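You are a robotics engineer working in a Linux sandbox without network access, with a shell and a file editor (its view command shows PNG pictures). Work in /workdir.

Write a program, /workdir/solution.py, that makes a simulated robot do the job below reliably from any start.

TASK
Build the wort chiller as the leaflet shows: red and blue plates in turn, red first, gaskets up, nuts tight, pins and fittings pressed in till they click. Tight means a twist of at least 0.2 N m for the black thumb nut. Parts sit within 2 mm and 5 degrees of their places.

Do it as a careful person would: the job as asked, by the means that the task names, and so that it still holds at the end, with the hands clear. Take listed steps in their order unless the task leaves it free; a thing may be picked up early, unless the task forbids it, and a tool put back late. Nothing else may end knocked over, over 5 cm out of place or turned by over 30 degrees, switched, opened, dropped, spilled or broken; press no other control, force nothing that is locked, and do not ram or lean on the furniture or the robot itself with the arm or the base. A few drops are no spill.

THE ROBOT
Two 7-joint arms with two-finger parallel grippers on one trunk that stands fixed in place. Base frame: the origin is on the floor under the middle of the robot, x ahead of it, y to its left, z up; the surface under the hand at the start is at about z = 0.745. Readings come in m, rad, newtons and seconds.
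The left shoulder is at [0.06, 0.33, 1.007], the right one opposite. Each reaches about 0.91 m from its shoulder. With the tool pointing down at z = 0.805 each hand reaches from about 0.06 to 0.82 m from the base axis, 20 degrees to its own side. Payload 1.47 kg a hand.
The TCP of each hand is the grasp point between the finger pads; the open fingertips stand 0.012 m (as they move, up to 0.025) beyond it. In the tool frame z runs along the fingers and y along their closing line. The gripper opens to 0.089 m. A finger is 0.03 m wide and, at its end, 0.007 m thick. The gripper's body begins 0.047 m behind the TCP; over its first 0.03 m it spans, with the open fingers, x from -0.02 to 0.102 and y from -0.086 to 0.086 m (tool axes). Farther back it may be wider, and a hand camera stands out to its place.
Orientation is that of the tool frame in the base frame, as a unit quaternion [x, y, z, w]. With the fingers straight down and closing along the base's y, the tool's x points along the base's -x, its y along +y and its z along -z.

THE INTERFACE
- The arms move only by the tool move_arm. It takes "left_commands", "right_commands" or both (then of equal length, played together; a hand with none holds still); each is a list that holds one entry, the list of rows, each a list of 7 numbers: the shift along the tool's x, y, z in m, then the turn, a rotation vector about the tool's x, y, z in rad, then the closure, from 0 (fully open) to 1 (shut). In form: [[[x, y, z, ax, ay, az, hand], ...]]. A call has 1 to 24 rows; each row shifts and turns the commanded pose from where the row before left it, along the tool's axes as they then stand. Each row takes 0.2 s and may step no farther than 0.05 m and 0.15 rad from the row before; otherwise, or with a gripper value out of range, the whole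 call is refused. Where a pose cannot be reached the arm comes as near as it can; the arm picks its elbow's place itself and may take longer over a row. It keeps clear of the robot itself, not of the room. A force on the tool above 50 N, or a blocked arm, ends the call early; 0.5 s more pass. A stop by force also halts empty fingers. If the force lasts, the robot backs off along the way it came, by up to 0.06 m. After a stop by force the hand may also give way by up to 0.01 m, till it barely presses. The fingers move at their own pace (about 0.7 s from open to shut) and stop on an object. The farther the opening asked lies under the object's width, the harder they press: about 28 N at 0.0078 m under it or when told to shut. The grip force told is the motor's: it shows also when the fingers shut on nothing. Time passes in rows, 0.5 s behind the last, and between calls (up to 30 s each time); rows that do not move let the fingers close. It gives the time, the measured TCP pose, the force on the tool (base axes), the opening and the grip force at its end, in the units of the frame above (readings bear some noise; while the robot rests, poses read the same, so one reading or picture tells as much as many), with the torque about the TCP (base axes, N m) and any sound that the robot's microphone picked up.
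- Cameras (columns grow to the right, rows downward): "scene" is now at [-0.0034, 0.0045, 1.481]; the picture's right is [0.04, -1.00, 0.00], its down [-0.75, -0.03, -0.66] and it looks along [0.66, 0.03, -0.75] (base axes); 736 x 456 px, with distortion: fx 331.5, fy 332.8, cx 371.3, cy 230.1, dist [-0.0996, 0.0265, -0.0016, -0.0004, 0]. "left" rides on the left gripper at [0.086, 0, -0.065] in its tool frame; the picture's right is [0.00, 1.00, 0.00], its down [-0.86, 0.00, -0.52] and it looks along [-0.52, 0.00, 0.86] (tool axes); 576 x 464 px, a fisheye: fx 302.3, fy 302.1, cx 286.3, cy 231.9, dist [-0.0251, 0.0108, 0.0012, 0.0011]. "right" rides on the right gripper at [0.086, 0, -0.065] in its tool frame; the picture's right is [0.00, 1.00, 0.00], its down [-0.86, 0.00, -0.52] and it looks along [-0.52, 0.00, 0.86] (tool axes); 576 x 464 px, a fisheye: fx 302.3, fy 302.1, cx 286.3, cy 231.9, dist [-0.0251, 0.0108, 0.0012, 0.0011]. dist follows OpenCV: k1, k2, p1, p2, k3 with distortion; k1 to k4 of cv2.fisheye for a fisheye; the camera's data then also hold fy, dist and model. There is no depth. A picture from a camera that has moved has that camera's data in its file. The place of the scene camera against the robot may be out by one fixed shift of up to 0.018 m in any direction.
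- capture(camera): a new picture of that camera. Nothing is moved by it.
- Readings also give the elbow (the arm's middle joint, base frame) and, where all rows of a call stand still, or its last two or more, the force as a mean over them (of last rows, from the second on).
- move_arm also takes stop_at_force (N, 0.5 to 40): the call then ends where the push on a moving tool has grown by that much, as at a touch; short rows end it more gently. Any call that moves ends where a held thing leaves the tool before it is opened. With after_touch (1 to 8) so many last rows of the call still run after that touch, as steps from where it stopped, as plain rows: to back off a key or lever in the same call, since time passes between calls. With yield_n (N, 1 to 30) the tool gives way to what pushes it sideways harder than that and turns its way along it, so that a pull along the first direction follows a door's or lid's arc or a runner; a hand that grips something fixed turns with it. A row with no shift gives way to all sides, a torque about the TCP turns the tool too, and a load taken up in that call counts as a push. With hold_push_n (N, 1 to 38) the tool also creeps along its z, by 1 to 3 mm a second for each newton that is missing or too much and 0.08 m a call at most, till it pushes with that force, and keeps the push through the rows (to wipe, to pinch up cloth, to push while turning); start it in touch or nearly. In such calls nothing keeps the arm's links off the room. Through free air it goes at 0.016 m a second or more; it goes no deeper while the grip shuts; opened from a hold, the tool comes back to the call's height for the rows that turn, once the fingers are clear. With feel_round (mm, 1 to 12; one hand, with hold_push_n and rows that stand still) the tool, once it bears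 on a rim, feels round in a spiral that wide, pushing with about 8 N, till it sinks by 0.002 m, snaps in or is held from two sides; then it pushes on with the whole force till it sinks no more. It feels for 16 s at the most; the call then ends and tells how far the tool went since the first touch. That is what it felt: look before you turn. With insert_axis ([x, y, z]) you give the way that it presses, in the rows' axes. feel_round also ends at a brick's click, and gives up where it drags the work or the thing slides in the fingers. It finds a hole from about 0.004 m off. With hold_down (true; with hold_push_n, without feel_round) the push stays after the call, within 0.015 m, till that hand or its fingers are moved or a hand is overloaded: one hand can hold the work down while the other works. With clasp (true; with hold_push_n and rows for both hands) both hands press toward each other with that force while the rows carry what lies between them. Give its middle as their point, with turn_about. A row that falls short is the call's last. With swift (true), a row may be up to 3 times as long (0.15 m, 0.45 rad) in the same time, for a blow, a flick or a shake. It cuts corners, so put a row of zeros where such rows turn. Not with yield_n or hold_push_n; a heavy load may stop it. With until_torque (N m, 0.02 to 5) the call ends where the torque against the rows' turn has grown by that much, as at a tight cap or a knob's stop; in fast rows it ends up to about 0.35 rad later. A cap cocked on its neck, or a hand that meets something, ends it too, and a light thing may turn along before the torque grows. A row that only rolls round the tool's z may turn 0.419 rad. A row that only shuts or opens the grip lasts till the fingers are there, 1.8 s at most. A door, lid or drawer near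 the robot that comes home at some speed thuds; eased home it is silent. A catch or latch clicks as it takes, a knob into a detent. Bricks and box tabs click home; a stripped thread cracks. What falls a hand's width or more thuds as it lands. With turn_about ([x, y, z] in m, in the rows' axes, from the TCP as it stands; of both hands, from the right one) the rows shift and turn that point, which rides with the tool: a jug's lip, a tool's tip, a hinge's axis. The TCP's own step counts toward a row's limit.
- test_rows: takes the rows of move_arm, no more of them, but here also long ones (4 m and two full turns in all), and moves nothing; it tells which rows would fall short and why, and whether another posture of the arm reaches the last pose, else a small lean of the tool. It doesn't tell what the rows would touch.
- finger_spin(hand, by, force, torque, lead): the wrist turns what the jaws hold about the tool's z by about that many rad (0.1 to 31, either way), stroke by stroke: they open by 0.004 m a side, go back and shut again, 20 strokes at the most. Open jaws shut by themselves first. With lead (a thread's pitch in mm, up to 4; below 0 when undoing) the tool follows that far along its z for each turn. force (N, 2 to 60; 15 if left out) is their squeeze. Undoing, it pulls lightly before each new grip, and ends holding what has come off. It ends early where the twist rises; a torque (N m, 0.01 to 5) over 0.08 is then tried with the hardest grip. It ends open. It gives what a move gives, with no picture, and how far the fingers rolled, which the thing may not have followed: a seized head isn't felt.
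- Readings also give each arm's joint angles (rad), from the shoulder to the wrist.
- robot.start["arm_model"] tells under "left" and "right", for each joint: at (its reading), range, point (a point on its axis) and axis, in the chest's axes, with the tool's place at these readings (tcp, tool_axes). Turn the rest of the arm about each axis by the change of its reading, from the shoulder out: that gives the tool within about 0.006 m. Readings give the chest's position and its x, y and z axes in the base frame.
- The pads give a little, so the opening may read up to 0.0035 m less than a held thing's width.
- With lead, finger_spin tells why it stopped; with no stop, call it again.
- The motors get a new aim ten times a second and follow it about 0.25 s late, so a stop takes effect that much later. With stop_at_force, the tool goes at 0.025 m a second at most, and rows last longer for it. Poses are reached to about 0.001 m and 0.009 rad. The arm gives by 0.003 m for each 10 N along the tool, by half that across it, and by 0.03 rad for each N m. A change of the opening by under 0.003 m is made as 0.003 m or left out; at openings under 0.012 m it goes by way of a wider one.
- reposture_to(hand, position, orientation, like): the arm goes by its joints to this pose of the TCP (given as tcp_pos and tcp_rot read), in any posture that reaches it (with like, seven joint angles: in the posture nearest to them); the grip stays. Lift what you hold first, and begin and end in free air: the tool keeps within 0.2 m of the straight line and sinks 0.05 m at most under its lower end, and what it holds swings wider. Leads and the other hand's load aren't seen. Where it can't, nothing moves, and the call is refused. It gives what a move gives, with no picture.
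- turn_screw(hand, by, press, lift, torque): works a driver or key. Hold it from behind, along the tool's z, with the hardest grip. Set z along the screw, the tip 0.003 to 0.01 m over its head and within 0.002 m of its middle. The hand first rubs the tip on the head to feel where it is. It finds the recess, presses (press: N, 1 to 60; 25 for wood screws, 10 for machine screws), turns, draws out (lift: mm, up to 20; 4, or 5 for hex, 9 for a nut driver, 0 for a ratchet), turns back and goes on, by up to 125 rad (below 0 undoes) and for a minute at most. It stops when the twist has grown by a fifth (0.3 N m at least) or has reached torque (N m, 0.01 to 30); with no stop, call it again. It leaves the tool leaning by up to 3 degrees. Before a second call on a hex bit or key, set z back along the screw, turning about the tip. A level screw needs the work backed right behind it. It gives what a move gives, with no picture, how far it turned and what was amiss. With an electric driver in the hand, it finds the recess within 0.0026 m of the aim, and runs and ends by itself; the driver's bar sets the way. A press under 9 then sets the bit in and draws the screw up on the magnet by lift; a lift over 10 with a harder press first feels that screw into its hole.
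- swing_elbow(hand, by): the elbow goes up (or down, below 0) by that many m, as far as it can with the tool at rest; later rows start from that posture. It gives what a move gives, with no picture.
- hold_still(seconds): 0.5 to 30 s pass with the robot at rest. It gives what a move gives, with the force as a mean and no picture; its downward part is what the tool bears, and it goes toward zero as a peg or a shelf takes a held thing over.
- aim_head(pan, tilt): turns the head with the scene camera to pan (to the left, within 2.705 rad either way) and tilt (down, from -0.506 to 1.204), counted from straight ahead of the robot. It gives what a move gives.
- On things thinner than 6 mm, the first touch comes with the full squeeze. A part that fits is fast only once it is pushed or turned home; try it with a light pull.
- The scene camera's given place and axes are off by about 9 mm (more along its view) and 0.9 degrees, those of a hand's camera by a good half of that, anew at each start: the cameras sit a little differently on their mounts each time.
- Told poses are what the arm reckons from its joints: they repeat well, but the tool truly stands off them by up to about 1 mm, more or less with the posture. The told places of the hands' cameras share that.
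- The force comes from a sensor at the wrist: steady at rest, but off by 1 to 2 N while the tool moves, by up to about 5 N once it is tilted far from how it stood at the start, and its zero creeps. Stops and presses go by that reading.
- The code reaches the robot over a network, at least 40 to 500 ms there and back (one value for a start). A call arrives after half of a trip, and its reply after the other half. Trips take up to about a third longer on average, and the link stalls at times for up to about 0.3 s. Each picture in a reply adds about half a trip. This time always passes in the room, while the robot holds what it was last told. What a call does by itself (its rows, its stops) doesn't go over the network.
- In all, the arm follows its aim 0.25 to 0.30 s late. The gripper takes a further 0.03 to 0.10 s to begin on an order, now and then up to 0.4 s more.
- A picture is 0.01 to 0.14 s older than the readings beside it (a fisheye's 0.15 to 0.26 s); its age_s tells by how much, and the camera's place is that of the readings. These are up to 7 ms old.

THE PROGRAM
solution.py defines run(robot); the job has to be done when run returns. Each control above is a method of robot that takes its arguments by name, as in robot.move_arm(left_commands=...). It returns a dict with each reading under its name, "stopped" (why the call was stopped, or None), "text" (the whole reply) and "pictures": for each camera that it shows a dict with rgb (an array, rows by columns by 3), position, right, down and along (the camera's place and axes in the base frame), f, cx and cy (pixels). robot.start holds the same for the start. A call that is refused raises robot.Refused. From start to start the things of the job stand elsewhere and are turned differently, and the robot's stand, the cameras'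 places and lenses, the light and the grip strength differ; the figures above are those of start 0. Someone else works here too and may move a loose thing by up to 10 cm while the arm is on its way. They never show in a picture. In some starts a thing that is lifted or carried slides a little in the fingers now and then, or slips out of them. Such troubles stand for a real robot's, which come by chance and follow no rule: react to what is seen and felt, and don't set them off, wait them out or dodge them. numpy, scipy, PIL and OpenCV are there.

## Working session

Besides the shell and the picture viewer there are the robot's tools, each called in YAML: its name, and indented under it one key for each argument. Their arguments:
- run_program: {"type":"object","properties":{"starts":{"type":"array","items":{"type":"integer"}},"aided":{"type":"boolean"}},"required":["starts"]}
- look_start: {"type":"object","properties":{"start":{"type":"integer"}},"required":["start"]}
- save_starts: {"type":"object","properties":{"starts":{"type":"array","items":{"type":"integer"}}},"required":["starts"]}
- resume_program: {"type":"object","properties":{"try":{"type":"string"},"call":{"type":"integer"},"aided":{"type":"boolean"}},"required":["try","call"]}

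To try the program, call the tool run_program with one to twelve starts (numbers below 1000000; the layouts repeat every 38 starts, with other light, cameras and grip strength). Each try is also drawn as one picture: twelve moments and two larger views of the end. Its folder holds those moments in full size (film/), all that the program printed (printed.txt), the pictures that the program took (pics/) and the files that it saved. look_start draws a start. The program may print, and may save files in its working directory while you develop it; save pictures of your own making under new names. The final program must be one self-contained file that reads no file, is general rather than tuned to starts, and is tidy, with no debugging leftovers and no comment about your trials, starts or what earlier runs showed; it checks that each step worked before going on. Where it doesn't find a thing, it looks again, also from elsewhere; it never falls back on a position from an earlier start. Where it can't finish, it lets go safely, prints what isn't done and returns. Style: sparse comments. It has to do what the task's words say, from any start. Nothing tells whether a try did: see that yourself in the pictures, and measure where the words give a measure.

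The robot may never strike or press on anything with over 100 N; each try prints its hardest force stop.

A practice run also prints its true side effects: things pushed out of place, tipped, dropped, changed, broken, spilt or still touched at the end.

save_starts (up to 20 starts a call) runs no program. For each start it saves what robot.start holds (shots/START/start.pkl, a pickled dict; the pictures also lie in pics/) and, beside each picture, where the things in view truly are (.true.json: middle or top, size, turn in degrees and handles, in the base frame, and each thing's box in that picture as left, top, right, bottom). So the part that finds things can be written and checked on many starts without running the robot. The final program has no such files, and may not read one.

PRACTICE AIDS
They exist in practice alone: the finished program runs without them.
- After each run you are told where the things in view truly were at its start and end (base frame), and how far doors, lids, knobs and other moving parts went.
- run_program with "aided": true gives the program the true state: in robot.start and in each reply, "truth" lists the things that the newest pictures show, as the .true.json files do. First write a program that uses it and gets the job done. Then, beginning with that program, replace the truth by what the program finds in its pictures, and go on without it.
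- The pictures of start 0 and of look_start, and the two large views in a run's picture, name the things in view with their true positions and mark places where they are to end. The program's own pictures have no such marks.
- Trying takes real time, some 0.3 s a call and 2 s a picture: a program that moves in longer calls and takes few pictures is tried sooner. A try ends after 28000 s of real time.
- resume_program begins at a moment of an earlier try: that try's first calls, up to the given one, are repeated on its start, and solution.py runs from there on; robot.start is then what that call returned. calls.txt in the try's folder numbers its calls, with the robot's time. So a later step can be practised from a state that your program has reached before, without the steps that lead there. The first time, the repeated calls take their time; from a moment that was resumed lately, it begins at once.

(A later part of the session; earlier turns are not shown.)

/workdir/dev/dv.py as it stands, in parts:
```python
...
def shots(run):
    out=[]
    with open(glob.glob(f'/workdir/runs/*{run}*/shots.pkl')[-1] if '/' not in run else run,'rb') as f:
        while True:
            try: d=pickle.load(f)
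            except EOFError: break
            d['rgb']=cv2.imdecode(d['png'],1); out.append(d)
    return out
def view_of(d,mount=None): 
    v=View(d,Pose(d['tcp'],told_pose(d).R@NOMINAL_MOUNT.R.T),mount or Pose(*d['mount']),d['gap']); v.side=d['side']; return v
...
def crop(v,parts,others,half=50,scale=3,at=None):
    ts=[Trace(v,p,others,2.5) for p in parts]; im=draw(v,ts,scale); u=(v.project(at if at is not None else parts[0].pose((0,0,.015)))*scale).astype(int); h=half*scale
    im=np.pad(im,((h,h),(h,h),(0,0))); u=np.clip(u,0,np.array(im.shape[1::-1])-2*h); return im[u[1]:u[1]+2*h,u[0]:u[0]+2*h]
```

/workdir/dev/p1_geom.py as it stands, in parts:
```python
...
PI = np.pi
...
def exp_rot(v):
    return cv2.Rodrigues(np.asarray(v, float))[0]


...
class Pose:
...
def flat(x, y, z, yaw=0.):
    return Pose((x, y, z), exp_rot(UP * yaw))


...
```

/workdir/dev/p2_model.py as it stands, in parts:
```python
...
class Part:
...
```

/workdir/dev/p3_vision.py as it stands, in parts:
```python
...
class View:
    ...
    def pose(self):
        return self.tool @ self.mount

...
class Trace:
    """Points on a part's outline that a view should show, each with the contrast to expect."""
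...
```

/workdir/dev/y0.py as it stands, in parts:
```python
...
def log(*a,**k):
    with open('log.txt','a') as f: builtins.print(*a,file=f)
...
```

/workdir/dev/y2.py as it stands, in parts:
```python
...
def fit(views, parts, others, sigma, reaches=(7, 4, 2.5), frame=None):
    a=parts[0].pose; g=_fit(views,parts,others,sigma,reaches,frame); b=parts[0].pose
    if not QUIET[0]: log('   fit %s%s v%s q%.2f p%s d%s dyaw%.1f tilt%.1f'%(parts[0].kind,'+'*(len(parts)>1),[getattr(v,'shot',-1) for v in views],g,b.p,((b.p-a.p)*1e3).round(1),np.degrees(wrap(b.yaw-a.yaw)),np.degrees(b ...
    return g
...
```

```bash
cd /workdir/runs; cat > ../dev/lg.sh <<'EOF'
#!/bin/bash
# lg.sh RUN 'from' 'to' : compact log
sed -n "/$2/,/${3:-ZZZZ}/p" /workdir/runs/$1/log.txt | grep -v "fit \|cand \|REFUSED\|no plan" | sed 's/ (the readings.*//; s/; the commanded.*//; s/stopped in row/stop/; s/ (left hand)//; s/ (right hand)//; s/move_arm >> //; s/  */ /g' | cut -c1-150
EOF
chmod +x ../dev/lg.sh; ../dev/lg.sh 022_start22 "drop 101" | head -150
```

```text
== drop 101 red fitting call 77 t 146
 pick left red fitting [0.5424 0.3431 0.7452] lean 0 cant 0 p[ 0. 0. 32.] seat
 take True gap 17.6 F[-0.3 0.3 -0.9]
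 DROP at [0.5676 0.311 0.7903] lean 1.0 call 93
 TROUBLE Lost('the red fitting slipped out of the hand') at [0.5492 0.3116 0.802 ] call 95
 search [0.568 0.311 0.79 ] ['red fitting'] shot 26 call 98
 enter red fitting [0.5825 0.313 0.7535] yaw 40 tilt 89 stray
 shift red fitting False
 #114 stop 2: FORCE
 lower 3: left [0.59 0.3196 0.7877] F[-0.5 0.1 0.2] gap 0.0
 search [0.655 0.374 0.754] ['red fitting'] shot 29 call 116
 LOST nut [0.5918 0.3483 0.7454] [31, 30, 29]
 enter nut [0.6354 0.3861 0.745 ] yaw 0 tilt 0 stray
 enter red fitting [0.5805 0.3117 0.7539] yaw 38 tilt 89 stray
 drag red fitting True
 pick left red fitting [0.5805 0.3117 0.7539] lean 70 cant 0 p[-21. 0. 29.] SHIFT
 take True gap 17.3 F[-0.1 -0.1 -0.8]
 shift red fitting True
 set down at [0.5765 0.3709 0.745 ]
 search [0.577 0.371 0.745] ['red fitting'] shot 34 call 148
 enter red fitting [0.5765 0.371 0.745 ] yaw 0 tilt 0 stray
 pick left red fitting [0.5765 0.371 0.745 ] lean 0 cant 0 p[ 0. 0. 32.] seat
 take True gap 17.3 F[-0.3 0.6 -1.1]
 load: slide [ 0. -0.5 0.2] tilt 0.3
 RESCUED red fitting call 174 tilt 0
 #177 stop 1: FORCE
 set down at [0.5765 0.3709 0.745 ]
 search [0.577 0.371 0.745] ['red fitting'] shot 40 call 180
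 enter red fitting [0.5771 0.3723 0.745 ] yaw 0 tilt 0 stray
== drop 102 nut call 190 t 343
 pick left nut [0.6353 0.386 0.7453] lean 0 cant 0 p[ 0. 0. 29.] seat
 take True gap 23.7 F[-0.3 0. -0.9]
 DROP at [0.6401 0.3061 0.8319] lean 1.2 call 206
 TROUBLE Lost('the nut slipped out of the hand') at [0.6233 0.3068 0.839 ] call 208
 search [0.64 0.306 0.832] ['nut'] shot 45 call 211
 LOST red fitting [0.6219 0.4198 0.745 ] [46, 45, 47]
 enter nut [0.6202 0.3109 0.745 ] yaw 0 tilt 0 stray
 sweep_again 0 ['red fitting'] shot 48 call 223
 enter red fitting [0.6427 0.504 0.7454] yaw 0 tilt 0 
 pick left nut [0.6199 0.3107 0.7449] lean 0 cant 0 p[-0. 0. 29.] seat
 LOST nut [0.6197 0.3108 0.745 ] [59]
 search [0.62 0.311 0.756] ['nut'] shot 60 call 266
 enter nut [0.6202 0.3109 0.745 ] yaw 0 tilt 0 stray
 pick left nut [0.6202 0.3109 0.745 ] lean 0 cant 0 p[-0. 0. 29.] seat
 LOST nut [0.6199 0.3115 0.745 ] [64]
 search [0.62 0.312 0.756] ['nut'] shot 65 call 284
 enter nut [0.62 0.311 0.745] yaw 0 tilt 0 stray
 pick left nut [0.62 0.311 0.745] lean 0 cant 0 p[-0. 0. 29.] seat
 take True gap 24.0 F[-0.2 0. -0.6]
 load: slide [ 0. -0. 0.] tilt 0.0
 RESCUED nut call 309 tilt 0
 set down at [0.6365 0.3709 0.745 ]
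 search [0.637 0.371 0.745] ['nut'] shot 71 call 315
 enter nut [0.6373 0.369 0.7613] yaw 90 tilt 180 stray
== drop 103 blue fitting call 325 t 578
 pick left blue fitting [0.5667 0.4261 0.7452] lean 0 cant 0 p[ 0. 0. 32.] seat
 take True gap 17.6 F[-0.4 0.2 -0.6]
 DROP at [0.6034 0.2592 0.7914] lean 1.0 call 341
 TROUBLE Lost('the blue fitting slipped out of the hand') at [0.584 0.2616 0.803 ] call 343
 search [0.602 0.259 0.791] ['blue fitting'] shot 76 call 346
 enter blue fitting [0.5673 0.2539 0.7547] yaw -180 tilt 93 stray
 shift blue fitting False
 #362 stop 2: FORCE
 lower 3: left [0.5576 0.2537 0.7875] F[-0.4 0.1 -0.7] gap 0.0
 search [0.59 0.267 0.754] ['blue fitting'] shot 79 call 364
 enter blue fitting [0.5687 0.243 0.7541] yaw 174 tilt 90 stray
 drag blue fitting True
 pick right blue fitting [0.5687 0.243 0.7541] lean 70 cant 0 p[-22. 0. 29.] SHIFT
 take True gap 17.3 F[-0.2 0.3 0.4]
 shift blue fitting True
 #391 stop 1: FORCE
 set down at [ 0.8165 -0.0491 0.745 ]
 search [ 0.816 -0.049 0.745] ['blue fitting'] shot 84 call 394
 enter blue fitting [ 0.816 -0.0493 0.745 ] yaw 0 tilt 0 stray
 pick right blue fitting [ 0.816 -0.0493 0.745 ] lean 30 cant 0 p[-12. -3. 36.] seat
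 take True gap 17.9 F[-0.4 1. -0.3]
 load: slide [-0.7 -0.2 -3.7] tilt 0.4
 RESCUED blue fitting call 420 tilt 1
 set down at [0.7565 0.0109 0.745 ]
 search [0.756 0.011 0.745] ['blue fitting'] shot 90 call 428
 enter blue fitting [0.7584 0.0087 0.745 ] yaw 0 tilt 0 stray
== drop 104 thermometer call 438 t 770
 pick left thermometer [0.6553 0.163 0.7739] lean 0 cant 0 p[ 0. 0. 24.] seat
 take True gap 32.0 F[-0.3 0.2 -0.7]
 DROP at [0.6435 0.1188 0.8819] lean 0 call 450
 #451 heard: thud
 TROUBLE Lost('the thermometer slipped out of the hand') at [0.6436 0.1172 0.9007] call 452
 search [0.644 0.118 0.882] ['thermometer'] shot 95 call 455
 sweep_again 0 ['thermometer'] shot 98 call 465
 search [0.656 0.164 0.779] ['thermometer'] shot 108 call 502
 enter thermometer [0.6023 0.1494 0.7558] yaw -90 tilt 180 stray
 pick left thermometer [0.6023 0.1494 0.7558] lean 150 cant 0 p[ 8. 4. -21.] SHIFT
 take True gap 31.7 F[-0.4 0.7 -0.5]
 shift thermometer True
 set down at [0.8165 0.0409 0.7645]
 search [0.816 0.041 0.764] ['thermometer'] shot 113 call 531
 sweep_again 0.5 ['thermometer'] shot 116 call 541
 search [0.655 0.165 0.778] ['thermometer'] shot 125 call 574
 search [ 0.536 -0.279 0.848] ['thermometer'] shot 128 call 584
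 search [ 0.904 -0.182 0.765] ['thermometer'] shot 131 call 595
 enter thermometer [ 1.005 -0.0549 0.7583] yaw 92 tilt 58 stray
 shift thermometer False
 drag thermometer False
Traceback (most recent call last):
 File "solution.py", line 1988, in drop
 try: job.attempt(step)
 ~~~~~~~~~~~^^^^^^
 File "solution.py", line 1799, in attempt
 return step()
 File "solution.py", line 1971, in step
 arm,_=job.fetch(kind,seat)
 ~~~~~~~~~^^^^^^^^^^^
 File "solution.py", line 1897, in f
 return old(s,*a,**k)
 File "solution.py", line 1349, in fetch
 raise Hopeless(f'no hand can take a {kind} from where it lies')
<run_path>.Hopeless: no hand can take a thermometer from where it lies

== drop 105 nut call 604 t 1102
 pick right nut [0.5433 0.1587 0.7451] lean 0 cant 0 p[ 0. 0. 29.] seat
 take True gap 24.0 F[ 1.2 -0.2 -0.2]
 DROP at [0.5774 0.1339 0.8317] lean 0.8 call 619
 TROUBLE Lost('the nut slipped out of the hand') at [0.5672 0.1246 0.8441] call 621
 search [0.577 0.134 0.831] ['nut'] shot 136 call 624
 enter nut [0.6124 0.2065 0.745 ] yaw 0 tilt 0 stray
 shift nut False
 #638 stop 2: FORCE
 lower 3: left [0.6126 0.2064 0.7861] F[-0.1 0. 0.4] gap 0.0
 search [0.574 0.168 0.756] ['nut'] shot 139 call 640
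 enter nut [0.5748 0.1689 0.7613] yaw -90 tilt 180 stray
 drag nut True
 pick left nut [0.5748 0.1689 0.7613] lean 120 cant 0 p[ 13. -0. -12.] SHIFT
 LOST nut [0.5748 0.1689 0.7613] [142]
 search [0.575 0.169 0.751] ['nut'] shot 143 call 654
 enter nut [0.5747 0.1686 0.745 ] yaw 0 tilt 0 stray
 shift nut True
 pick left nut [0.5747 0.1686 0.745 ] lean 0 cant 0 p[ 0. 0. 29.] seat
 LOST nut [0.5749 0.1687 0.745 ] [147]
 search [0.575 0.169 0.755] ['nut'] shot 148 call 671
 enter nut [0.575 0.1686 0.745 ] yaw 0 tilt 0 stray
 pick left nut [0.575 0.1686 0.745 ] lean 0 cant 0 p[ 0. 0. 29.] seat
 LOST nut [0.5745 0.1684 0.745 ] [152]
 search [0.575 0.168 0.755] ['nut'] shot 153 call 689
 enter nut [0.5748 0.1688 0.7614] yaw -90 tilt 180 stray
 pick left nut [0.5748 0.1688 0.7614] lean 120 cant 0 p[ 13. -0. -12.] SHIFT
 LOST nut [0.5748 0.1688 0.7614] [156]
 search [0.575 0.169 0.751] ['nut'] shot 157 call 704
 enter nut [0.5749 0.1686 0.745 ] yaw 0 tilt 0 stray
 shift nut True
 pick left nut [0.5749 0.1686 0.745 ] lean 0 cant 0 p[ 0. 0. 29.] seat
```

```bash
cd /workdir/dev; grep -n "fit nut v\[\(59\|64\|69\|70\|142\|147\|152\)\]" ../runs/022_start22/log.txt; cat > t40.py <<'EOF'
from dv import *
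S=shots('022_start22'); ims=[]
for i,p in [(59,(.6199,.3107)),(64,(.6199,.3107)),(71,(.6365,.3709)),(72,(.6365,.3709)),(73,(.6365,.3709)),(139,(.5748,.1688)),(140,(.5748,.1688)),(141,(.5748,.1688)),(147,(.5748,.1688)),(152,(.5748,.1688))]:
    v=view_of(S[i]); a=Part('nut',flat(*p,.745)); b=Part('nut',Pose((*p,.761),exp_rot([PI,0,0])))
    qa=fit([v],[a],[],(2,2,.3,0,0,0)); qb=fit([v],[b],[],(2,2,.3,0,0,0)); print(i,'%.2f %.2f'%(qa,qb),len(Trace(v,a,[])),len(Trace(v,b,[])))
    at=a.pose((0,0,.008)); ims.append(np.vstack([crop(v,[],[],half=32,scale=2,at=at),crop(v,[a],[],half=32,scale=2,at=at),crop(v,[b],[],half=32,scale=2,at=at)]))
cv2.imwrite('/workdir/pics/m.png',cv2.resize(np.hstack(ims)[...,::-1],None,fx=1.2,fy=1.2))
EOF
python t40.py
```

```text
120:   fit nut v[59] q0.45 p[0.6198 0.3107 0.745 ] d[ 0.1 -0.   0. ] dyaw0.0 tilt0.0
135:   fit nut v[64] q0.49 p[0.6197 0.3125 0.7449] d[-0.2  1.  -0.1] dyaw0.0 tilt0.0
150:   fit nut v[69] q0.50 p[0.6199 0.3128 0.7449] d[ 0.   1.3 -0.1] dyaw0.0 tilt0.0
339:   fit nut v[142] q0.00 p[0.5748 0.1689 0.7613] d[0. 0. 0.] dyaw0.0 tilt180.0
353:   fit nut v[147] q0.46 p[0.5747 0.1685 0.745 ] d[-0.2 -0.3  0. ] dyaw0.0 tilt0.0
366:   fit nut v[152] q0.42 p[0.5744 0.1686 0.745 ] d[-0.1  0.2 -0. ] dyaw0.0 tilt0.0
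59 0.46 0.90 78 59
64 0.49 0.92 78 60
71 0.71 1.00 51 27
72 0.69 1.00 51 27
73 0.70 1.00 50 32
139 0.71 1.00 51 27
140 0.67 1.00 51 27
141 0.82 1.00 51 27
147 0.46 0.98 78 58
152 0.33 0.95 78 59
```

View /workdir/pics/m.png

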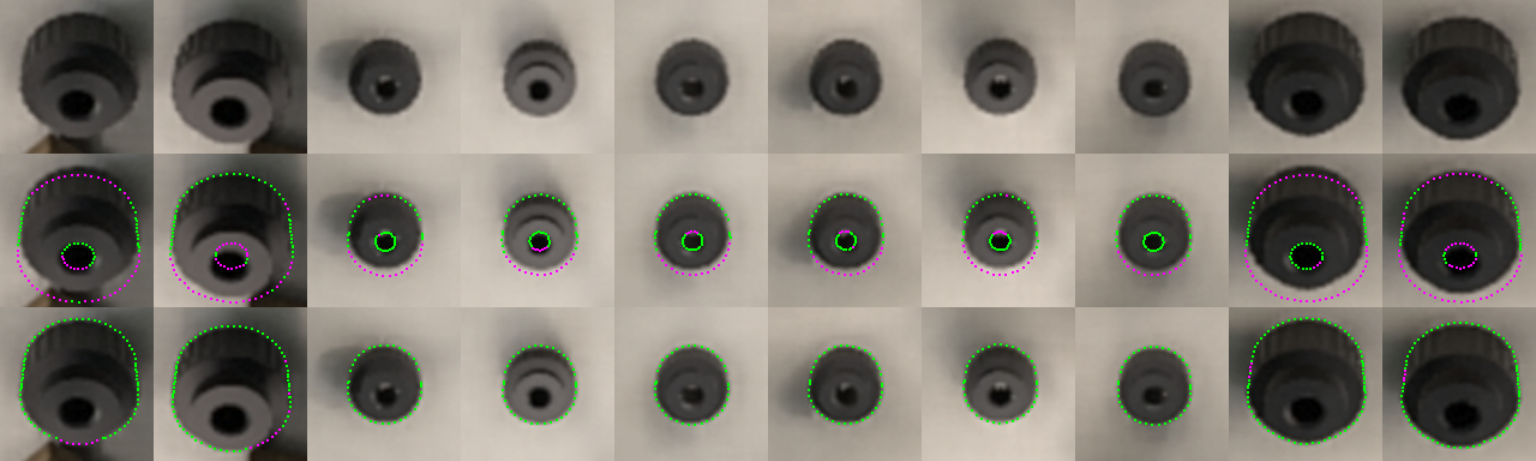

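```bash
cd /workdir/dev; ./lg.sh 022_start22 "call 704" | awk 'NR>18' | grep -v "^  \|Traceback\|File" | head -90
```

```text
 search [0.575 0.168 0.755] ['nut'] shot 176 call 771
 enter nut [0.5749 0.1685 0.745 ] yaw 0 tilt 0 stray
 pick left nut [0.5749 0.1685 0.745 ] lean 0 cant 0 p[ 0. 0. 29.] seat
 LOST nut [0.5748 0.1685 0.745 ] [180]
 search [0.575 0.169 0.755] ['nut'] shot 181 call 789
 enter nut [0.5746 0.1685 0.745 ] yaw 0 tilt 0 stray
 TROUBLE Trouble('a nut could not be picked up') at [0.5749 0.1681 0.9049] call 800
 pick left nut [0.5746 0.1685 0.745 ] lean 0 cant 0 p[ 0. 0. 29.] seat
 LOST nut [0.5749 0.1686 0.745 ] [185]
 search [0.575 0.169 0.755] ['nut'] shot 186 call 810
 enter nut [0.5749 0.1687 0.7614] yaw 90 tilt 180 stray
 pick right nut [0.5749 0.1687 0.7614] lean 120 cant 0 p[ 12. -3. -12.] SHIFT
 take True gap 23.2 F[-0.2 1.1 0.7]
 shift nut True
 set down at [ 0.8165 -0.0491 0.7648]
 search [ 0.816 -0.049 0.765] ['nut'] shot 191 call 843
 enter nut [ 0.8391 -0.0289 0.7606] yaw 90 tilt 180 stray
 pick left nut [ 0.8391 -0.0289 0.7606] lean 140 cant 0 p[ 10. 10. -16.] SHIFT
 take True gap 23.7 F[-0.9 0.1 0.1]
 shift nut True
 TROUBLE Lost('the nut slipped out of the hand') at [0.3897 0.33 1.007 ] call 869
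 #870 heard: thud, thud
 search [0.395 0.33 0.978] ['nut'] shot 196 call 872
 sweep_again 0 ['nut'] shot 199 call 882
 search [ 0.508 -0.467 0.756] ['nut'] shot 209 call 918
 search [0.654 0.108 0.758] ['nut'] shot 212 call 929
 search [0.727 0.521 0.765] ['nut'] shot 215 call 940
 search [0.825 0.527 0.756] ['nut'] shot 215 call 940
 search [0.649 0.527 0.756] ['nut'] shot 215 call 940
 pick left nut [0.5859 0.2204 0.7452] lean 0 cant 0 p[ 0. 0. 29.] seat
 take True gap 24.0 F[-0.1 0.3 -0.2]
 load: slide [-0.5 0.1 0.1] tilt 0.2
 RESCUED nut call 954 tilt 0
 #957 stop 1: FORCE
 set down at [0.5858 0.2205 0.7449]
 search [0.586 0.221 0.745] ['nut'] shot 218 call 960
 enter nut [0.5862 0.2205 0.745 ] yaw 0 tilt 0 stray
== drop 106 pin call 970 t 1819
 pick left pin [0.6516 0.2736 0.7517] lean 0 cant 0 p[ 0. 0. 56.] seat
 take True gap 7.7 F[-0.4 0. -0.5]
 DROP at [0.6688 0.2259 0.8336] lean 1.0 call 985
 TROUBLE Lost('the pin slipped out of the hand') at [0.6456 0.2296 0.8488] call 987
 search [0.669 0.226 0.834] ['pin', 'nut'] shot 223 call 990
 sweep_again 0 ['pin', 'nut'] shot 226 call 1002
 search [0.652 0.274 0.78 ] ['pin', 'nut'] shot 236 call 1038
 search [0.68 0.222 0.773] ['pin', 'nut'] shot 239 call 1048
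 search [ 0.508 -0.467 0.756] ['pin', 'nut'] shot 242 call 1057
 search [0.654 0.108 0.758] ['pin', 'nut'] shot 245 call 1068
 search [0.724 0.521 0.765] ['pin', 'nut'] shot 248 call 1078
 search [0.825 0.527 0.756] ['pin', 'nut'] shot 248 call 1078
 pick left pin [0.6541 0.2185 0.7516] lean 0 cant 0 p[ 0. 0. 56.] seat
 take True gap 7.7 F[-0.1 -0.1 -0.7]
 TROUBLE Trouble('the left arm has no free way') at [0.3893 0.33 1.0066] call 1090
 TROUBLE Trouble('the left arm has no free way') at [0.3897 0.3298 1.0067] call 1092
 TROUBLE Trouble('the left arm has no free way') at [0.3897 0.3298 1.0066] call 1094
 TROUBLE Trouble('the left arm has no free way') at [0.3897 0.3298 1.0066] call 1096
 TROUBLE Trouble('the left arm has no free way') at [0.3897 0.3298 1.0066] call 1098
 try: job.attempt(step)
 ~~~~~~~~~~~^^^^^^
 raise Hopeless(str(trouble))
<run_path>.Hopeless: the left arm has no free way

 #1104 stop 1: FORCE
 set down at [0.6537 0.2192 0.7517]
```

```bash
cd /workdir/dev; ./lg.sh 022_start24 "drop 101" | grep -v "^  \|Traceback\|File\|search \[" | head -150
```

```text
== drop 101 red fitting call 37 t 54
 pick left red fitting [0.6143 0.3745 0.7448] lean 0 cant 0 p[ 0. 0. 32.] seat
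 take True gap 18.0 F[ 0.2 0. -0.7]
 DROP at [0.6278 0.3247 0.8105] lean 1.0 call 53
 TROUBLE Lost('the red fitting slipped out of the hand') at [0.6091 0.3249 0.8229] call 55
 enter red fitting [0.6304 0.3199 0.7536] yaw 1 tilt 90 stray
 shift red fitting False
 #74 stop 2: FORCE
 lower 3: left [0.6407 0.3198 0.7869] F[0.1 0.3 0.8] gap 0.0
 enter red fitting [0.6237 0.3247 0.7538] yaw 31 tilt 88 stray
 drag red fitting True
 shift red fitting False
 #90 stop 2: FORCE
 lower 3: left [0.6333 0.3291 0.7931] F[-0.1 0.7 0.7] gap 0.0
 enter red fitting [0.6128 0.3312 0.7527] yaw 61 tilt 88 stray
 drag red fitting True
 pick left red fitting [0.6128 0.3312 0.7527] lean 70 cant 0 p[-22. 0. 29.] SHIFT
 take True gap 17.1 F[ 0.1 0.5 -0.1]
 shift red fitting True
 set down at [ 0.8165 -0.0205 0.745 ]
 enter red fitting [ 0.8176 -0.0201 0.745 ] yaw 0 tilt 0 stray
 pick right red fitting [ 0.8176 -0.0201 0.745 ] lean 30 cant 0 p[-12. -3. 36.] seat
 take True gap 18.0 F[-0.6 -1.4 0.2]
 load: slide [-0.1 -0.2 0.1] tilt 0.2
 RESCUED red fitting call 144 tilt 0
 set down at [0.7565 0.0395 0.745 ]
 enter red fitting [0.757 0.04 0.745] yaw 0 tilt 0 stray
== drop 102 nut call 163 t 264
 pick left nut [0.553 0.2195 0.745 ] lean 0 cant 0 p[ 0. 0. 29.] seat
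 take True gap 24.0 F[ 0. 0.4 -0.7]
 DROP at [0.5735 0.1482 0.7922] lean 1.2 call 179
 TROUBLE Lost('the nut slipped out of the hand') at [0.5572 0.1535 0.7991] call 181
 LOST nut [0.5582 0.1636 0.7449] [37, 38, 36]
 enter nut [0.5546 0.1696 0.745 ] yaw 0 tilt 0 stray
 enter nut [0.5883 0.1541 0.745 ] yaw 0 tilt 0 stray
 pick left nut [0.5546 0.1696 0.745 ] lean 0 cant 0 p[-0. 0. 29.] seat
 take True gap 24.0 F[-0.5 0.7 -0.9]
 load: slide [ 0.1 -0.1 -0.3] tilt 0.1
 RESCUED nut call 210 tilt 0
 set down at [0.7265 0.0995 0.745 ]
 enter nut [0.7267 0.1003 0.745 ] yaw 0 tilt 0 stray
== drop 103 blue fitting call 226 t 371
 pick left blue fitting [0.5938 0.4113 0.745 ] lean 0 cant 0 p[ 0. 0. 32.] seat
 take True gap 18.0 F[-0.2 0.4 -1.2]
 DROP at [0.6105 0.339 0.7913] lean 1.0 call 241
 TROUBLE Lost('the blue fitting slipped out of the hand') at [0.5917 0.3387 0.8022] call 243
 LOST nut [0.5714 0.3385 0.7449] [49, 48, 47]
 enter nut [0.5617 0.3388 0.745 ] yaw 0 tilt 0 stray
 enter blue fitting [0.6318 0.3357 0.745 ] yaw 0 tilt 0 stray
 pick left blue fitting [0.6318 0.3357 0.745 ] lean 0 cant 0 p[ 0. 0. 32.] seat
 take True gap 18.0 F[ 0.3 0.4 -0.4]
 load: slide [-0.5 -0.3 0.1] tilt 0.4
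 RESCUED blue fitting call 272 tilt 0
 set down at [0.6965 0.0395 0.745 ]
 enter blue fitting [0.6976 0.0395 0.745 ] yaw 0 tilt 0 stray
== drop 104 thermometer call 288 t 470
 pick left thermometer [0.6286 0.1774 0.7732] lean 0 cant 0 p[ 0. 0. 24.] seat
 take True gap 32.1 F[-0.1 0.7 -1. ]
 DROP at [0.6104 0.0872 0.8829] lean 0 call 300
 TROUBLE Lost('the thermometer slipped out of the hand') at [0.6104 0.0862 0.9006] call 302
 enter thermometer [0.6695 0.0686 0.7552] yaw -90 tilt 180 stray
 shift thermometer False
 #319 stop 2: FORCE
 lower 3: left [0.6697 0.0684 0.8024] F[0. 1. 0.7] gap 0.0
 drag thermometer True
 sweep_again -0.5 ['thermometer'] shot 64 call 331
 enter thermometer [0.6808 0.0794 0.7553] yaw 90 tilt 180 stray
 pick left thermometer [0.6808 0.0794 0.7553] lean 150 cant 0 p[ -4. 8. -21.] SHIFT
 take True gap 31.2 F[-0.2 1. 0.1]
 shift thermometer True
 set down at [ 0.5766 -0.1105 0.7645]
 sweep_again 0.5 ['thermometer'] shot 81 call 404
 sweep_again -0.5 ['thermometer'] shot 99 call 466
 enter thermometer [ 0.5759 -0.1181 0.7604] yaw 1 tilt 91 stray
 pick right thermometer [ 0.5759 -0.1181 0.7604] lean 80 cant 0 p[-14. 0. 17.] SHIFT
 take True gap 31.2 F[ 0.8 1.6 -0.4]
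 shift thermometer True
 #534 stop 1: FORCE
 set down at [ 0.8165 -0.0205 0.767 ]
 sweep_again 0.5 ['thermometer'] shot 119 call 549
 sweep_again -0.5 ['thermometer'] shot 137 call 610
 enter thermometer [0.885 0.1029 0.7651] yaw -107 tilt 30 stray
 TROUBLE Trouble('a thermometer could not be picked up') at [0.7267 0.1766 0.9051] call 660
 shift thermometer False
 drag thermometer False
 try: job.attempt(step)
 ~~~~~~~~~~~^^^^^^
 return step()
 arm,_=job.fetch(kind,seat)
 ~~~~~~~~~^^^^^^^^^^^
 return old(s,*a,**k)
 raise Hopeless(f'no hand can take a {kind} from where it lies')
<run_path>.Hopeless: no hand can take a thermometer from where it lies

== drop 105 nut call 663 t 1194
 pick left nut [0.5617 0.3386 0.745 ] lean 0 cant 0 p[ 0. 0. 29.] seat
 take True gap 23.7 F[ 0.2 0. -0.4]
 DROP at [0.5741 0.1987 0.7908] lean 0.8 call 679
 TROUBLE Lost('the nut slipped out of the hand') at [0.5615 0.2019 0.8037] call 681
 enter nut [0.5815 0.2279 0.7566] yaw 161 tilt 89 stray
 pick left nut [0.5815 0.2279 0.7566] lean 70 cant 0 p[-20. 0. 26.] SHIFT
 take True gap 23.1 F[ 0.2 0.2 -0.7]
 shift nut True
 set down at [0.5764 0.3695 0.745 ]
 enter nut [0.5759 0.369 0.745 ] yaw 0 tilt 0 stray
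 pick left nut [0.5759 0.369 0.745 ] lean 0 cant 0 p[ 0. 0. 29.] seat
 take True gap 23.1 F[ 0.4 0.3 -0.3]
 load: slide [-0.3 0. -0.2] tilt 0.1
 RESCUED nut call 745 tilt 0
 set down at [0.5764 0.3695 0.745 ]
 enter nut [0.5771 0.3696 0.745 ] yaw 0 tilt 0 stray
== drop 106 pin call 761 t 1346
 pick left pin [0.6289 0.2872 0.751 ] lean 0 cant 0 p[ 0. 0. 56.] seat
 take True gap 8.1 F[ 0.4 0.3 -0.2]
 DROP at [0.6439 0.2378 0.8336] lean 1.0 call 776
 TROUBLE Lost('the pin slipped out of the hand') at [0.621 0.2415 0.8486] call 778
 enter pin [0.6906 0.2461 0.7465] yaw 171 tilt 56 stray
 shift pin False
 #797 stop 2: FORCE
 lower 3: left [0.6686 0.2499 0.7934] F[0.7 0. 0. ] gap 0.0
 drag pin True
 pick left pin [0.6277 0.2322 0.7506] lean 0 cant 0 p[ 0. 0. 56.] seat
 take True gap 8.1 F[-0.1 0.2 -0.7]
 load: slide [ 0. -0.8 0.3] tilt 0.4
 RESCUED pin call 824 tilt 1
 #828 stop 1: FORCE
 set down at [0.628 0.2322 0.7511]
 enter pin [0.693 0.2414 0.7473] yaw 171 tilt 58 stray
 enter pin [0.6278 0.2318 0.7506] yaw -90 tilt 0 stray
```

```bash
cd /workdir/dev; f() { ./lg.sh $1 "$2" "$3" | grep -v "^  \|Traceback\|File\|search \[\|lower 3\|FORCE\|shift .* False" | awk '/^ drag/{d++; if(d>2){skip=1}} /pick|==|TROUBLE/{d=0;skip=0} !skip' | head -$4; }; f 022_start23 "drop 102" ZZZ 100; echo; echo 26; f 022_start26 "drop 102" ZZZ 90
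```

```text
== drop 102 nut call 1045 t 2041
 pick left nut [0.5449 0.265 0.745 ] lean 0 cant 0 p[ 0. 0. 29.] seat
 take True gap 23.6 F[-0.4 -0.8 -0.1]
 DROP at [0.5774 0.2133 0.7931] lean 1.2 call 1061
 TROUBLE Lost('the nut slipped out of the hand') at [0.5602 0.2173 0.7993] call 1063
 enter nut [0.6514 0.1559 0.7568] yaw -107 tilt 89 stray
 pick left nut [0.6514 0.1559 0.7568] lean 90 cant 0 p[-15. 0. 18.] SHIFT
 take True gap 23.6 F[ 0. -0.5 0.3]
 shift nut True
 set down at [ 0.5758 -0.0808 0.753 ]
 enter nut [ 0.5737 -0.0839 0.745 ] yaw 0 tilt 0 stray
 pick right nut [ 0.5737 -0.0839 0.745 ] lean 0 cant 0 p[ 0. 0. 29.] seat
 take False gap 30.8 F[-0.1 -0.3 -0.3]
 enter nut [ 0.5737 -0.0839 0.745 ] yaw 0 tilt 0 stray
 pick left nut [ 0.5737 -0.0839 0.745 ] lean 0 cant 0 p[ 0. 0. 29.] seat
 take True gap 23.6 F[ 0.3 -1.1 0.2]
 load: slide [-0.3 0. 0. ] tilt 0.1
 RESCUED nut call 1145 tilt 0
 set down at [ 0.5758 -0.0808 0.745 ]
 enter nut [ 0.5763 -0.0806 0.745 ] yaw 0 tilt 0 stray
== drop 103 blue fitting call 1161 t 2266
 pick left blue fitting [0.5376 0.3914 0.745 ] lean 0 cant 0 p[ 0. 0. 32.] seat
 take True gap 17.5 F[ 0.2 -0.6 0.3]
 DROP at [0.604 0.2087 0.8112] lean 1.0 call 1178
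 TROUBLE Lost('the blue fitting slipped out of the hand') at [0.5858 0.2127 0.8224] call 1180
 LOST nut [0.643 0.1214 0.745 ] [222, 220, 221]
 enter nut [0.6982 0.3532 0.745 ] yaw 0 tilt 0 stray
 enter blue fitting [0.5254 0.2596 0.754 ] yaw 17 tilt 89 stray
 enter blue fitting [0.5242 0.2571 0.7534] yaw 25 tilt 89 stray
 drag blue fitting True
 enter blue fitting [0.5235 0.2551 0.7537] yaw 27 tilt 89 stray
 drag blue fitting True
 enter blue fitting [0.5226 0.2522 0.7535] yaw 32 tilt 89 stray
 TROUBLE Trouble('a blue fitting could not be picked up') at [0.5468 0.2792 0.9047] call 1355
 enter blue fitting [0.5169 0.2423 0.7537] yaw 36 tilt 89 stray
 drag blue fitting True
 enter blue fitting [0.5165 0.2413 0.7543] yaw 36 tilt 90 stray
 drag blue fitting True
 enter blue fitting [0.5158 0.2407 0.754 ] yaw 35 tilt 89 stray
 TROUBLE Trouble('a blue fitting could not be picked up') at [0.5646 0.2706 0.9048] call 1518
 enter blue fitting [0.5089 0.2321 0.7539] yaw 32 tilt 89 stray
 drag blue fitting True
 enter blue fitting [0.5079 0.2304 0.7541] yaw 34 tilt 90 stray
 drag blue fitting True
 enter blue fitting [0.5072 0.2298 0.7541] yaw 32 tilt 88 stray
 TROUBLE Trouble('a blue fitting could not be picked up') at [0.5543 0.2744 0.905 ] call 1681
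 enter blue fitting [0.4994 0.2424 0.7536] yaw 11 tilt 88 stray
 drag blue fitting True
 enter blue fitting [0.4978 0.2423 0.7536] yaw 11 tilt 89 stray
 drag blue fitting True
 enter blue fitting [0.4981 0.2413 0.7536] yaw 20 tilt 91 stray
 pick left blue fitting [0.5796 0.3849 0.7451] lean 0 cant 0 p[-0. 0. 32.] seat
 take True gap 17.5 F[ 0. -0.4 0.5]
 load: slide [ 0.1 -0.3 -0.1] tilt 0.4
 RESCUED blue fitting call 1778 tilt 0
 set down at [0.5794 0.3848 0.745 ]
 enter blue fitting [0.5794 0.3849 0.745 ] yaw 0 tilt 0 stray
 enter blue fitting [0.5165 0.2483 0.7536] yaw -159 tilt 89 stray
== drop 104 thermometer call 1794 t 3476
 pick left thermometer [0.6266 0.1908 0.7732] lean 0 cant 0 p[ 0. 0. 24.] seat
 take True gap 31.5 F[ 0.4 -0.4 0.4]
 DROP at [0.6413 0.08 0.8819] lean 0 call 1806
 #1807 heard: thud
 TROUBLE Lost('the thermometer slipped out of the hand') at [0.6414 0.0807 0.9004] call 1808
 enter thermometer [0.7503 0.0668 0.7548] yaw 90 tilt 180 stray
 pick right thermometer [0.7503 0.0668 0.7548] lean 130 cant 0 p[ 8. -8. -20.] SHIFT
 take True gap 31.9 F[-0.9 1.4 1.4]
 shift thermometer True
 set down at [ 0.7257 -0.3508 0.7645]
 sweep_again 0.5 ['thermometer'] shot 344 call 1853
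 enter thermometer [ 0.725 -0.365 0.758] yaw 74 tilt 57 stray
 pick right thermometer [ 0.725 -0.365 0.758] lean 38 cant 0 p[-10. 0. 27.] seat
 take True gap 31.2 F[0. 0.4 1.2]
 load: slide [ 0.2 -0.1 0.7] tilt 0.1
 RESCUED thermometer call 1921 tilt 0
 set down at [0.7858 0.0091 0.767 ]
 enter thermometer [0.8951 0.0017 0.7584] yaw -154 tilt 58 stray
== drop 105 nut call 1939 t 3764
 pick left nut [0.5665 0.334 0.7451] lean 0 cant 0 p[-0. 0. 29.] seat
 take True gap 23.6 F[ 0.1 -1.1 1. ]
 DROP at [0.6063 0.1511 0.8124] lean 0.8 call 1956
 TROUBLE Lost('the nut slipped out of the hand') at [0.5936 0.1554 0.8235] call 1958
 enter nut [0.5999 0.1565 0.745 ] yaw 0 tilt 0 stray
 pick left nut [0.5999 0.1565 0.745 ] lean 0 cant 0 p[ 0. 0. 29.] seat
 LOST nut [0.6001 0.1573 0.745 ] [371]
 enter nut [0.6002 0.1563 0.745 ] yaw 0 tilt 0 stray
 pick left nut [0.6002 0.1563 0.745 ] lean 0 cant 0 p[ 0. 0. 29.] seat
 LOST nut [0.5999 0.1572 0.745 ] [376]
 enter nut [0.6001 0.1564 0.745 ] yaw 0 tilt 0 stray
 pick left nut [0.6001 0.1564 0.745 ] lean 0 cant 0 p[ 0. 0. 29.] seat
 LOST nut [0.6001 0.1569 0.745 ] [381]
 enter nut [0.6 0.1564 0.745 ] yaw 0 tilt 0 stray
 pick left nut [0.6 0.1564 0.745 ] lean 0 cant 0 p[ 0. 0. 29.] seat
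 LOST nut [0.6001 0.157 0.745 ] [386]
 enter nut [0.6001 0.1563 0.745 ] yaw 0 tilt 0 stray
 pick left nut [0.6001 0.1563 0.745 ] lean 0 cant 0 p[ 0. 0. 29.] seat
 LOST nut [0.6002 0.1572 0.745 ] [391]
 enter nut [0.5999 0.157 0.7609] yaw -90 tilt 180 stray
 pick left nut [0.5999 0.157 0.7609] lean 120 cant 0 p[ 16. -9. -12.] SHIFT
 take True gap 23.2 F[-1.1 -1.9 -0.1]

26
== drop 102 nut call 1045 t 1683
 pick left nut [0.5724 0.2465 0.7449] lean 0 cant 0 p[ 0. 0. 29.] seat
 take True gap 23.6 F[0.3 0.5 0.9]
 DROP at [0.6161 0.1555 0.8125] lean 1.2 call 1060
 #1062 heard: thud, thud
 TROUBLE Lost('the nut slipped out of the hand') at [0.5999 0.1606 0.8188] call 1062
 sweep_again 0 ['nut'] shot 202 call 1077
 pick left nut [0.5363 0.3187 0.7449] lean 0 cant 0 p[ 0. 0. 29.] seat
 take True gap 23.6 F[ 0.3 -0.4 0.8]
 load: slide [-0.2 -0.2 -0.2] tilt 0.2
 RESCUED nut call 1165 tilt 0
 set down at [0.536 0.3185 0.7448]
 enter nut [0.5364 0.3185 0.745 ] yaw 0 tilt 0 stray
== drop 103 blue fitting call 1181 t 1915
 pick left blue fitting [0.5376 0.4277 0.7449] lean 0 cant 0 p[-0. 0. 32.] seat
 take True gap 18.0 F[ 0.2 -0.2 0.5]
 DROP at [0.6074 0.232 0.8109] lean 1.0 call 1197
 TROUBLE Lost('the blue fitting slipped out of the hand') at [0.5883 0.2351 0.8222] call 1199
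 enter blue fitting [0.5905 0.1974 0.7531] yaw 139 tilt 91 stray
 sweep_again 0 ['nut'] shot 232 call 1214
 enter blue fitting [0.5917 0.1965 0.7527] yaw 143 tilt 88 stray
 drag blue fitting True
 enter blue fitting [0.595 0.1992 0.7532] yaw 141 tilt 89 stray
 drag blue fitting True
 enter blue fitting [0.591 0.1931 0.753 ] yaw 132 tilt 90 stray
 TROUBLE Trouble('a blue fitting could not be picked up') at [0.5645 0.2006 0.9048] call 1447
 enter blue fitting [0.581 0.1733 0.7522] yaw 122 tilt 88 stray
 drag blue fitting True
 enter blue fitting [0.5814 0.1716 0.7522] yaw 121 tilt 88 stray
 drag blue fitting True
 enter blue fitting [0.5817 0.17 0.7523] yaw 122 tilt 88 stray
 TROUBLE Trouble('a blue fitting could not be picked up') at [0.5619 0.1825 0.9049] call 1610
 enter blue fitting [0.589 0.1646 0.7526] yaw 122 tilt 89 stray
 drag blue fitting True
 enter blue fitting [0.5834 0.16 0.7525] yaw 116 tilt 88 stray
 drag blue fitting True
 enter blue fitting [0.5835 0.159 0.7524] yaw 115 tilt 88 stray
 TROUBLE Trouble('a blue fitting could not be picked up') at [0.5659 0.1767 0.905 ] call 1773
 enter blue fitting [0.5848 0.1505 0.7522] yaw 113 tilt 88 stray
 drag blue fitting True
 enter blue fitting [0.585 0.1497 0.7522] yaw 113 tilt 88 stray
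 drag blue fitting True
 enter blue fitting [0.5851 0.1491 0.7521] yaw 113 tilt 88 stray
 TROUBLE Trouble('a blue fitting could not be picked up') at [0.5688 0.1685 0.9048] call 1936
 enter blue fitting [0.5879 0.1425 0.7535] yaw 101 tilt 89 stray
 drag blue fitting True
 drag blue fitting True
 pick left blue fitting [0.5947 0.4336 0.7447] lean 0 cant 0 p[-0. 0. 32.] seat
 take True gap 17.6 F[ 0.4 -0.1 0.9]
 load: slide [ 0.4 -0.2 -0.3] tilt 0.7
 RESCUED blue fitting call 1985 tilt 1
 set down at [0.5943 0.4342 0.745 ]
 enter blue fitting [0.5939 0.4337 0.745 ] yaw 0 tilt 0 stray
== drop 104 thermometer call 2003 t 3534
 pick left thermometer [0.6369 0.151 0.773 ] lean 0 cant 0 p[ 0. 0. 24.] seat
 take True gap 32.0 F[0.1 0.1 0.6]
 DROP at [0.6387 0.1299 0.8818] lean 0 call 2015
 #2016 heard: thud
 TROUBLE Lost('the thermometer slipped out of the hand') at [0.6383 0.1295 0.9001] call 2017
 enter blue fitting [0.5787 0.1393 0.7532] yaw 99 tilt 90 stray
 sweep_again 0 ['thermometer', 'nut'] shot 388 call 2030
 sweep_again 0.5 ['thermometer', 'nut'] shot 416 call 2129
 enter thermometer [0.9833 0.0113 0.7606] yaw -80 tilt 90 stray
 drag thermometer False
 try: job.attempt(step)
 ~~~~~~~~~~~^^^^^^
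 return step()
 arm,_=job.fetch(kind,seat)
 ~~~~~~~~~^^^^^^^^^^^
 return old(s,*a,**k)
 raise Hopeless(f'no hand can take a {kind} from where it lies')
<run_path>.Hopeless: no hand can take a thermometer from where it lies

== drop 105 nut call 2228 t 4081
 pick left nut [0.5973 0.3297 0.745 ] lean 0 cant 0 p[ 0. 0. 29.] seat
 take True gap 23.6 F[-0.6 0.7 0.6]
 DROP at [0.627 0.152 0.8122] lean 0.8 call 2246
 TROUBLE Lost('the nut slipped out of the hand') at [0.6143 0.1559 0.8236] call 2248
 enter nut [0.6416 0.1445 0.769 ] yaw 0 tilt 0 stray
 sweep_again 0 ['nut'] shot 451 call 2263
 pick left nut [0.6417 0.1444 0.7688] lean 0 cant 0 p[ 0. 0. 29.] seat
 take False gap 31.1 F[-1. 0.6 0.1]
 pick left nut [0.5366 0.3188 0.7449] lean 0 cant 0 p[ 0. 0. 29.] seat
 take True gap 23.6 F[-0.3 1. -0.2]
 load: slide [-0.2 -0.2 -0.2] tilt 0.2
 RESCUED nut call 2370 tilt 0
 set down at [0.5365 0.3186 0.7448]
 enter nut [0.5365 0.319 0.745 ] yaw 0 tilt 0 stray
== drop 106 pin call 2386 t 4345
 pick left pin [0.6274 0.2609 0.7503] lean 0 cant 0 p[ 0. 0. 56.] seat
```

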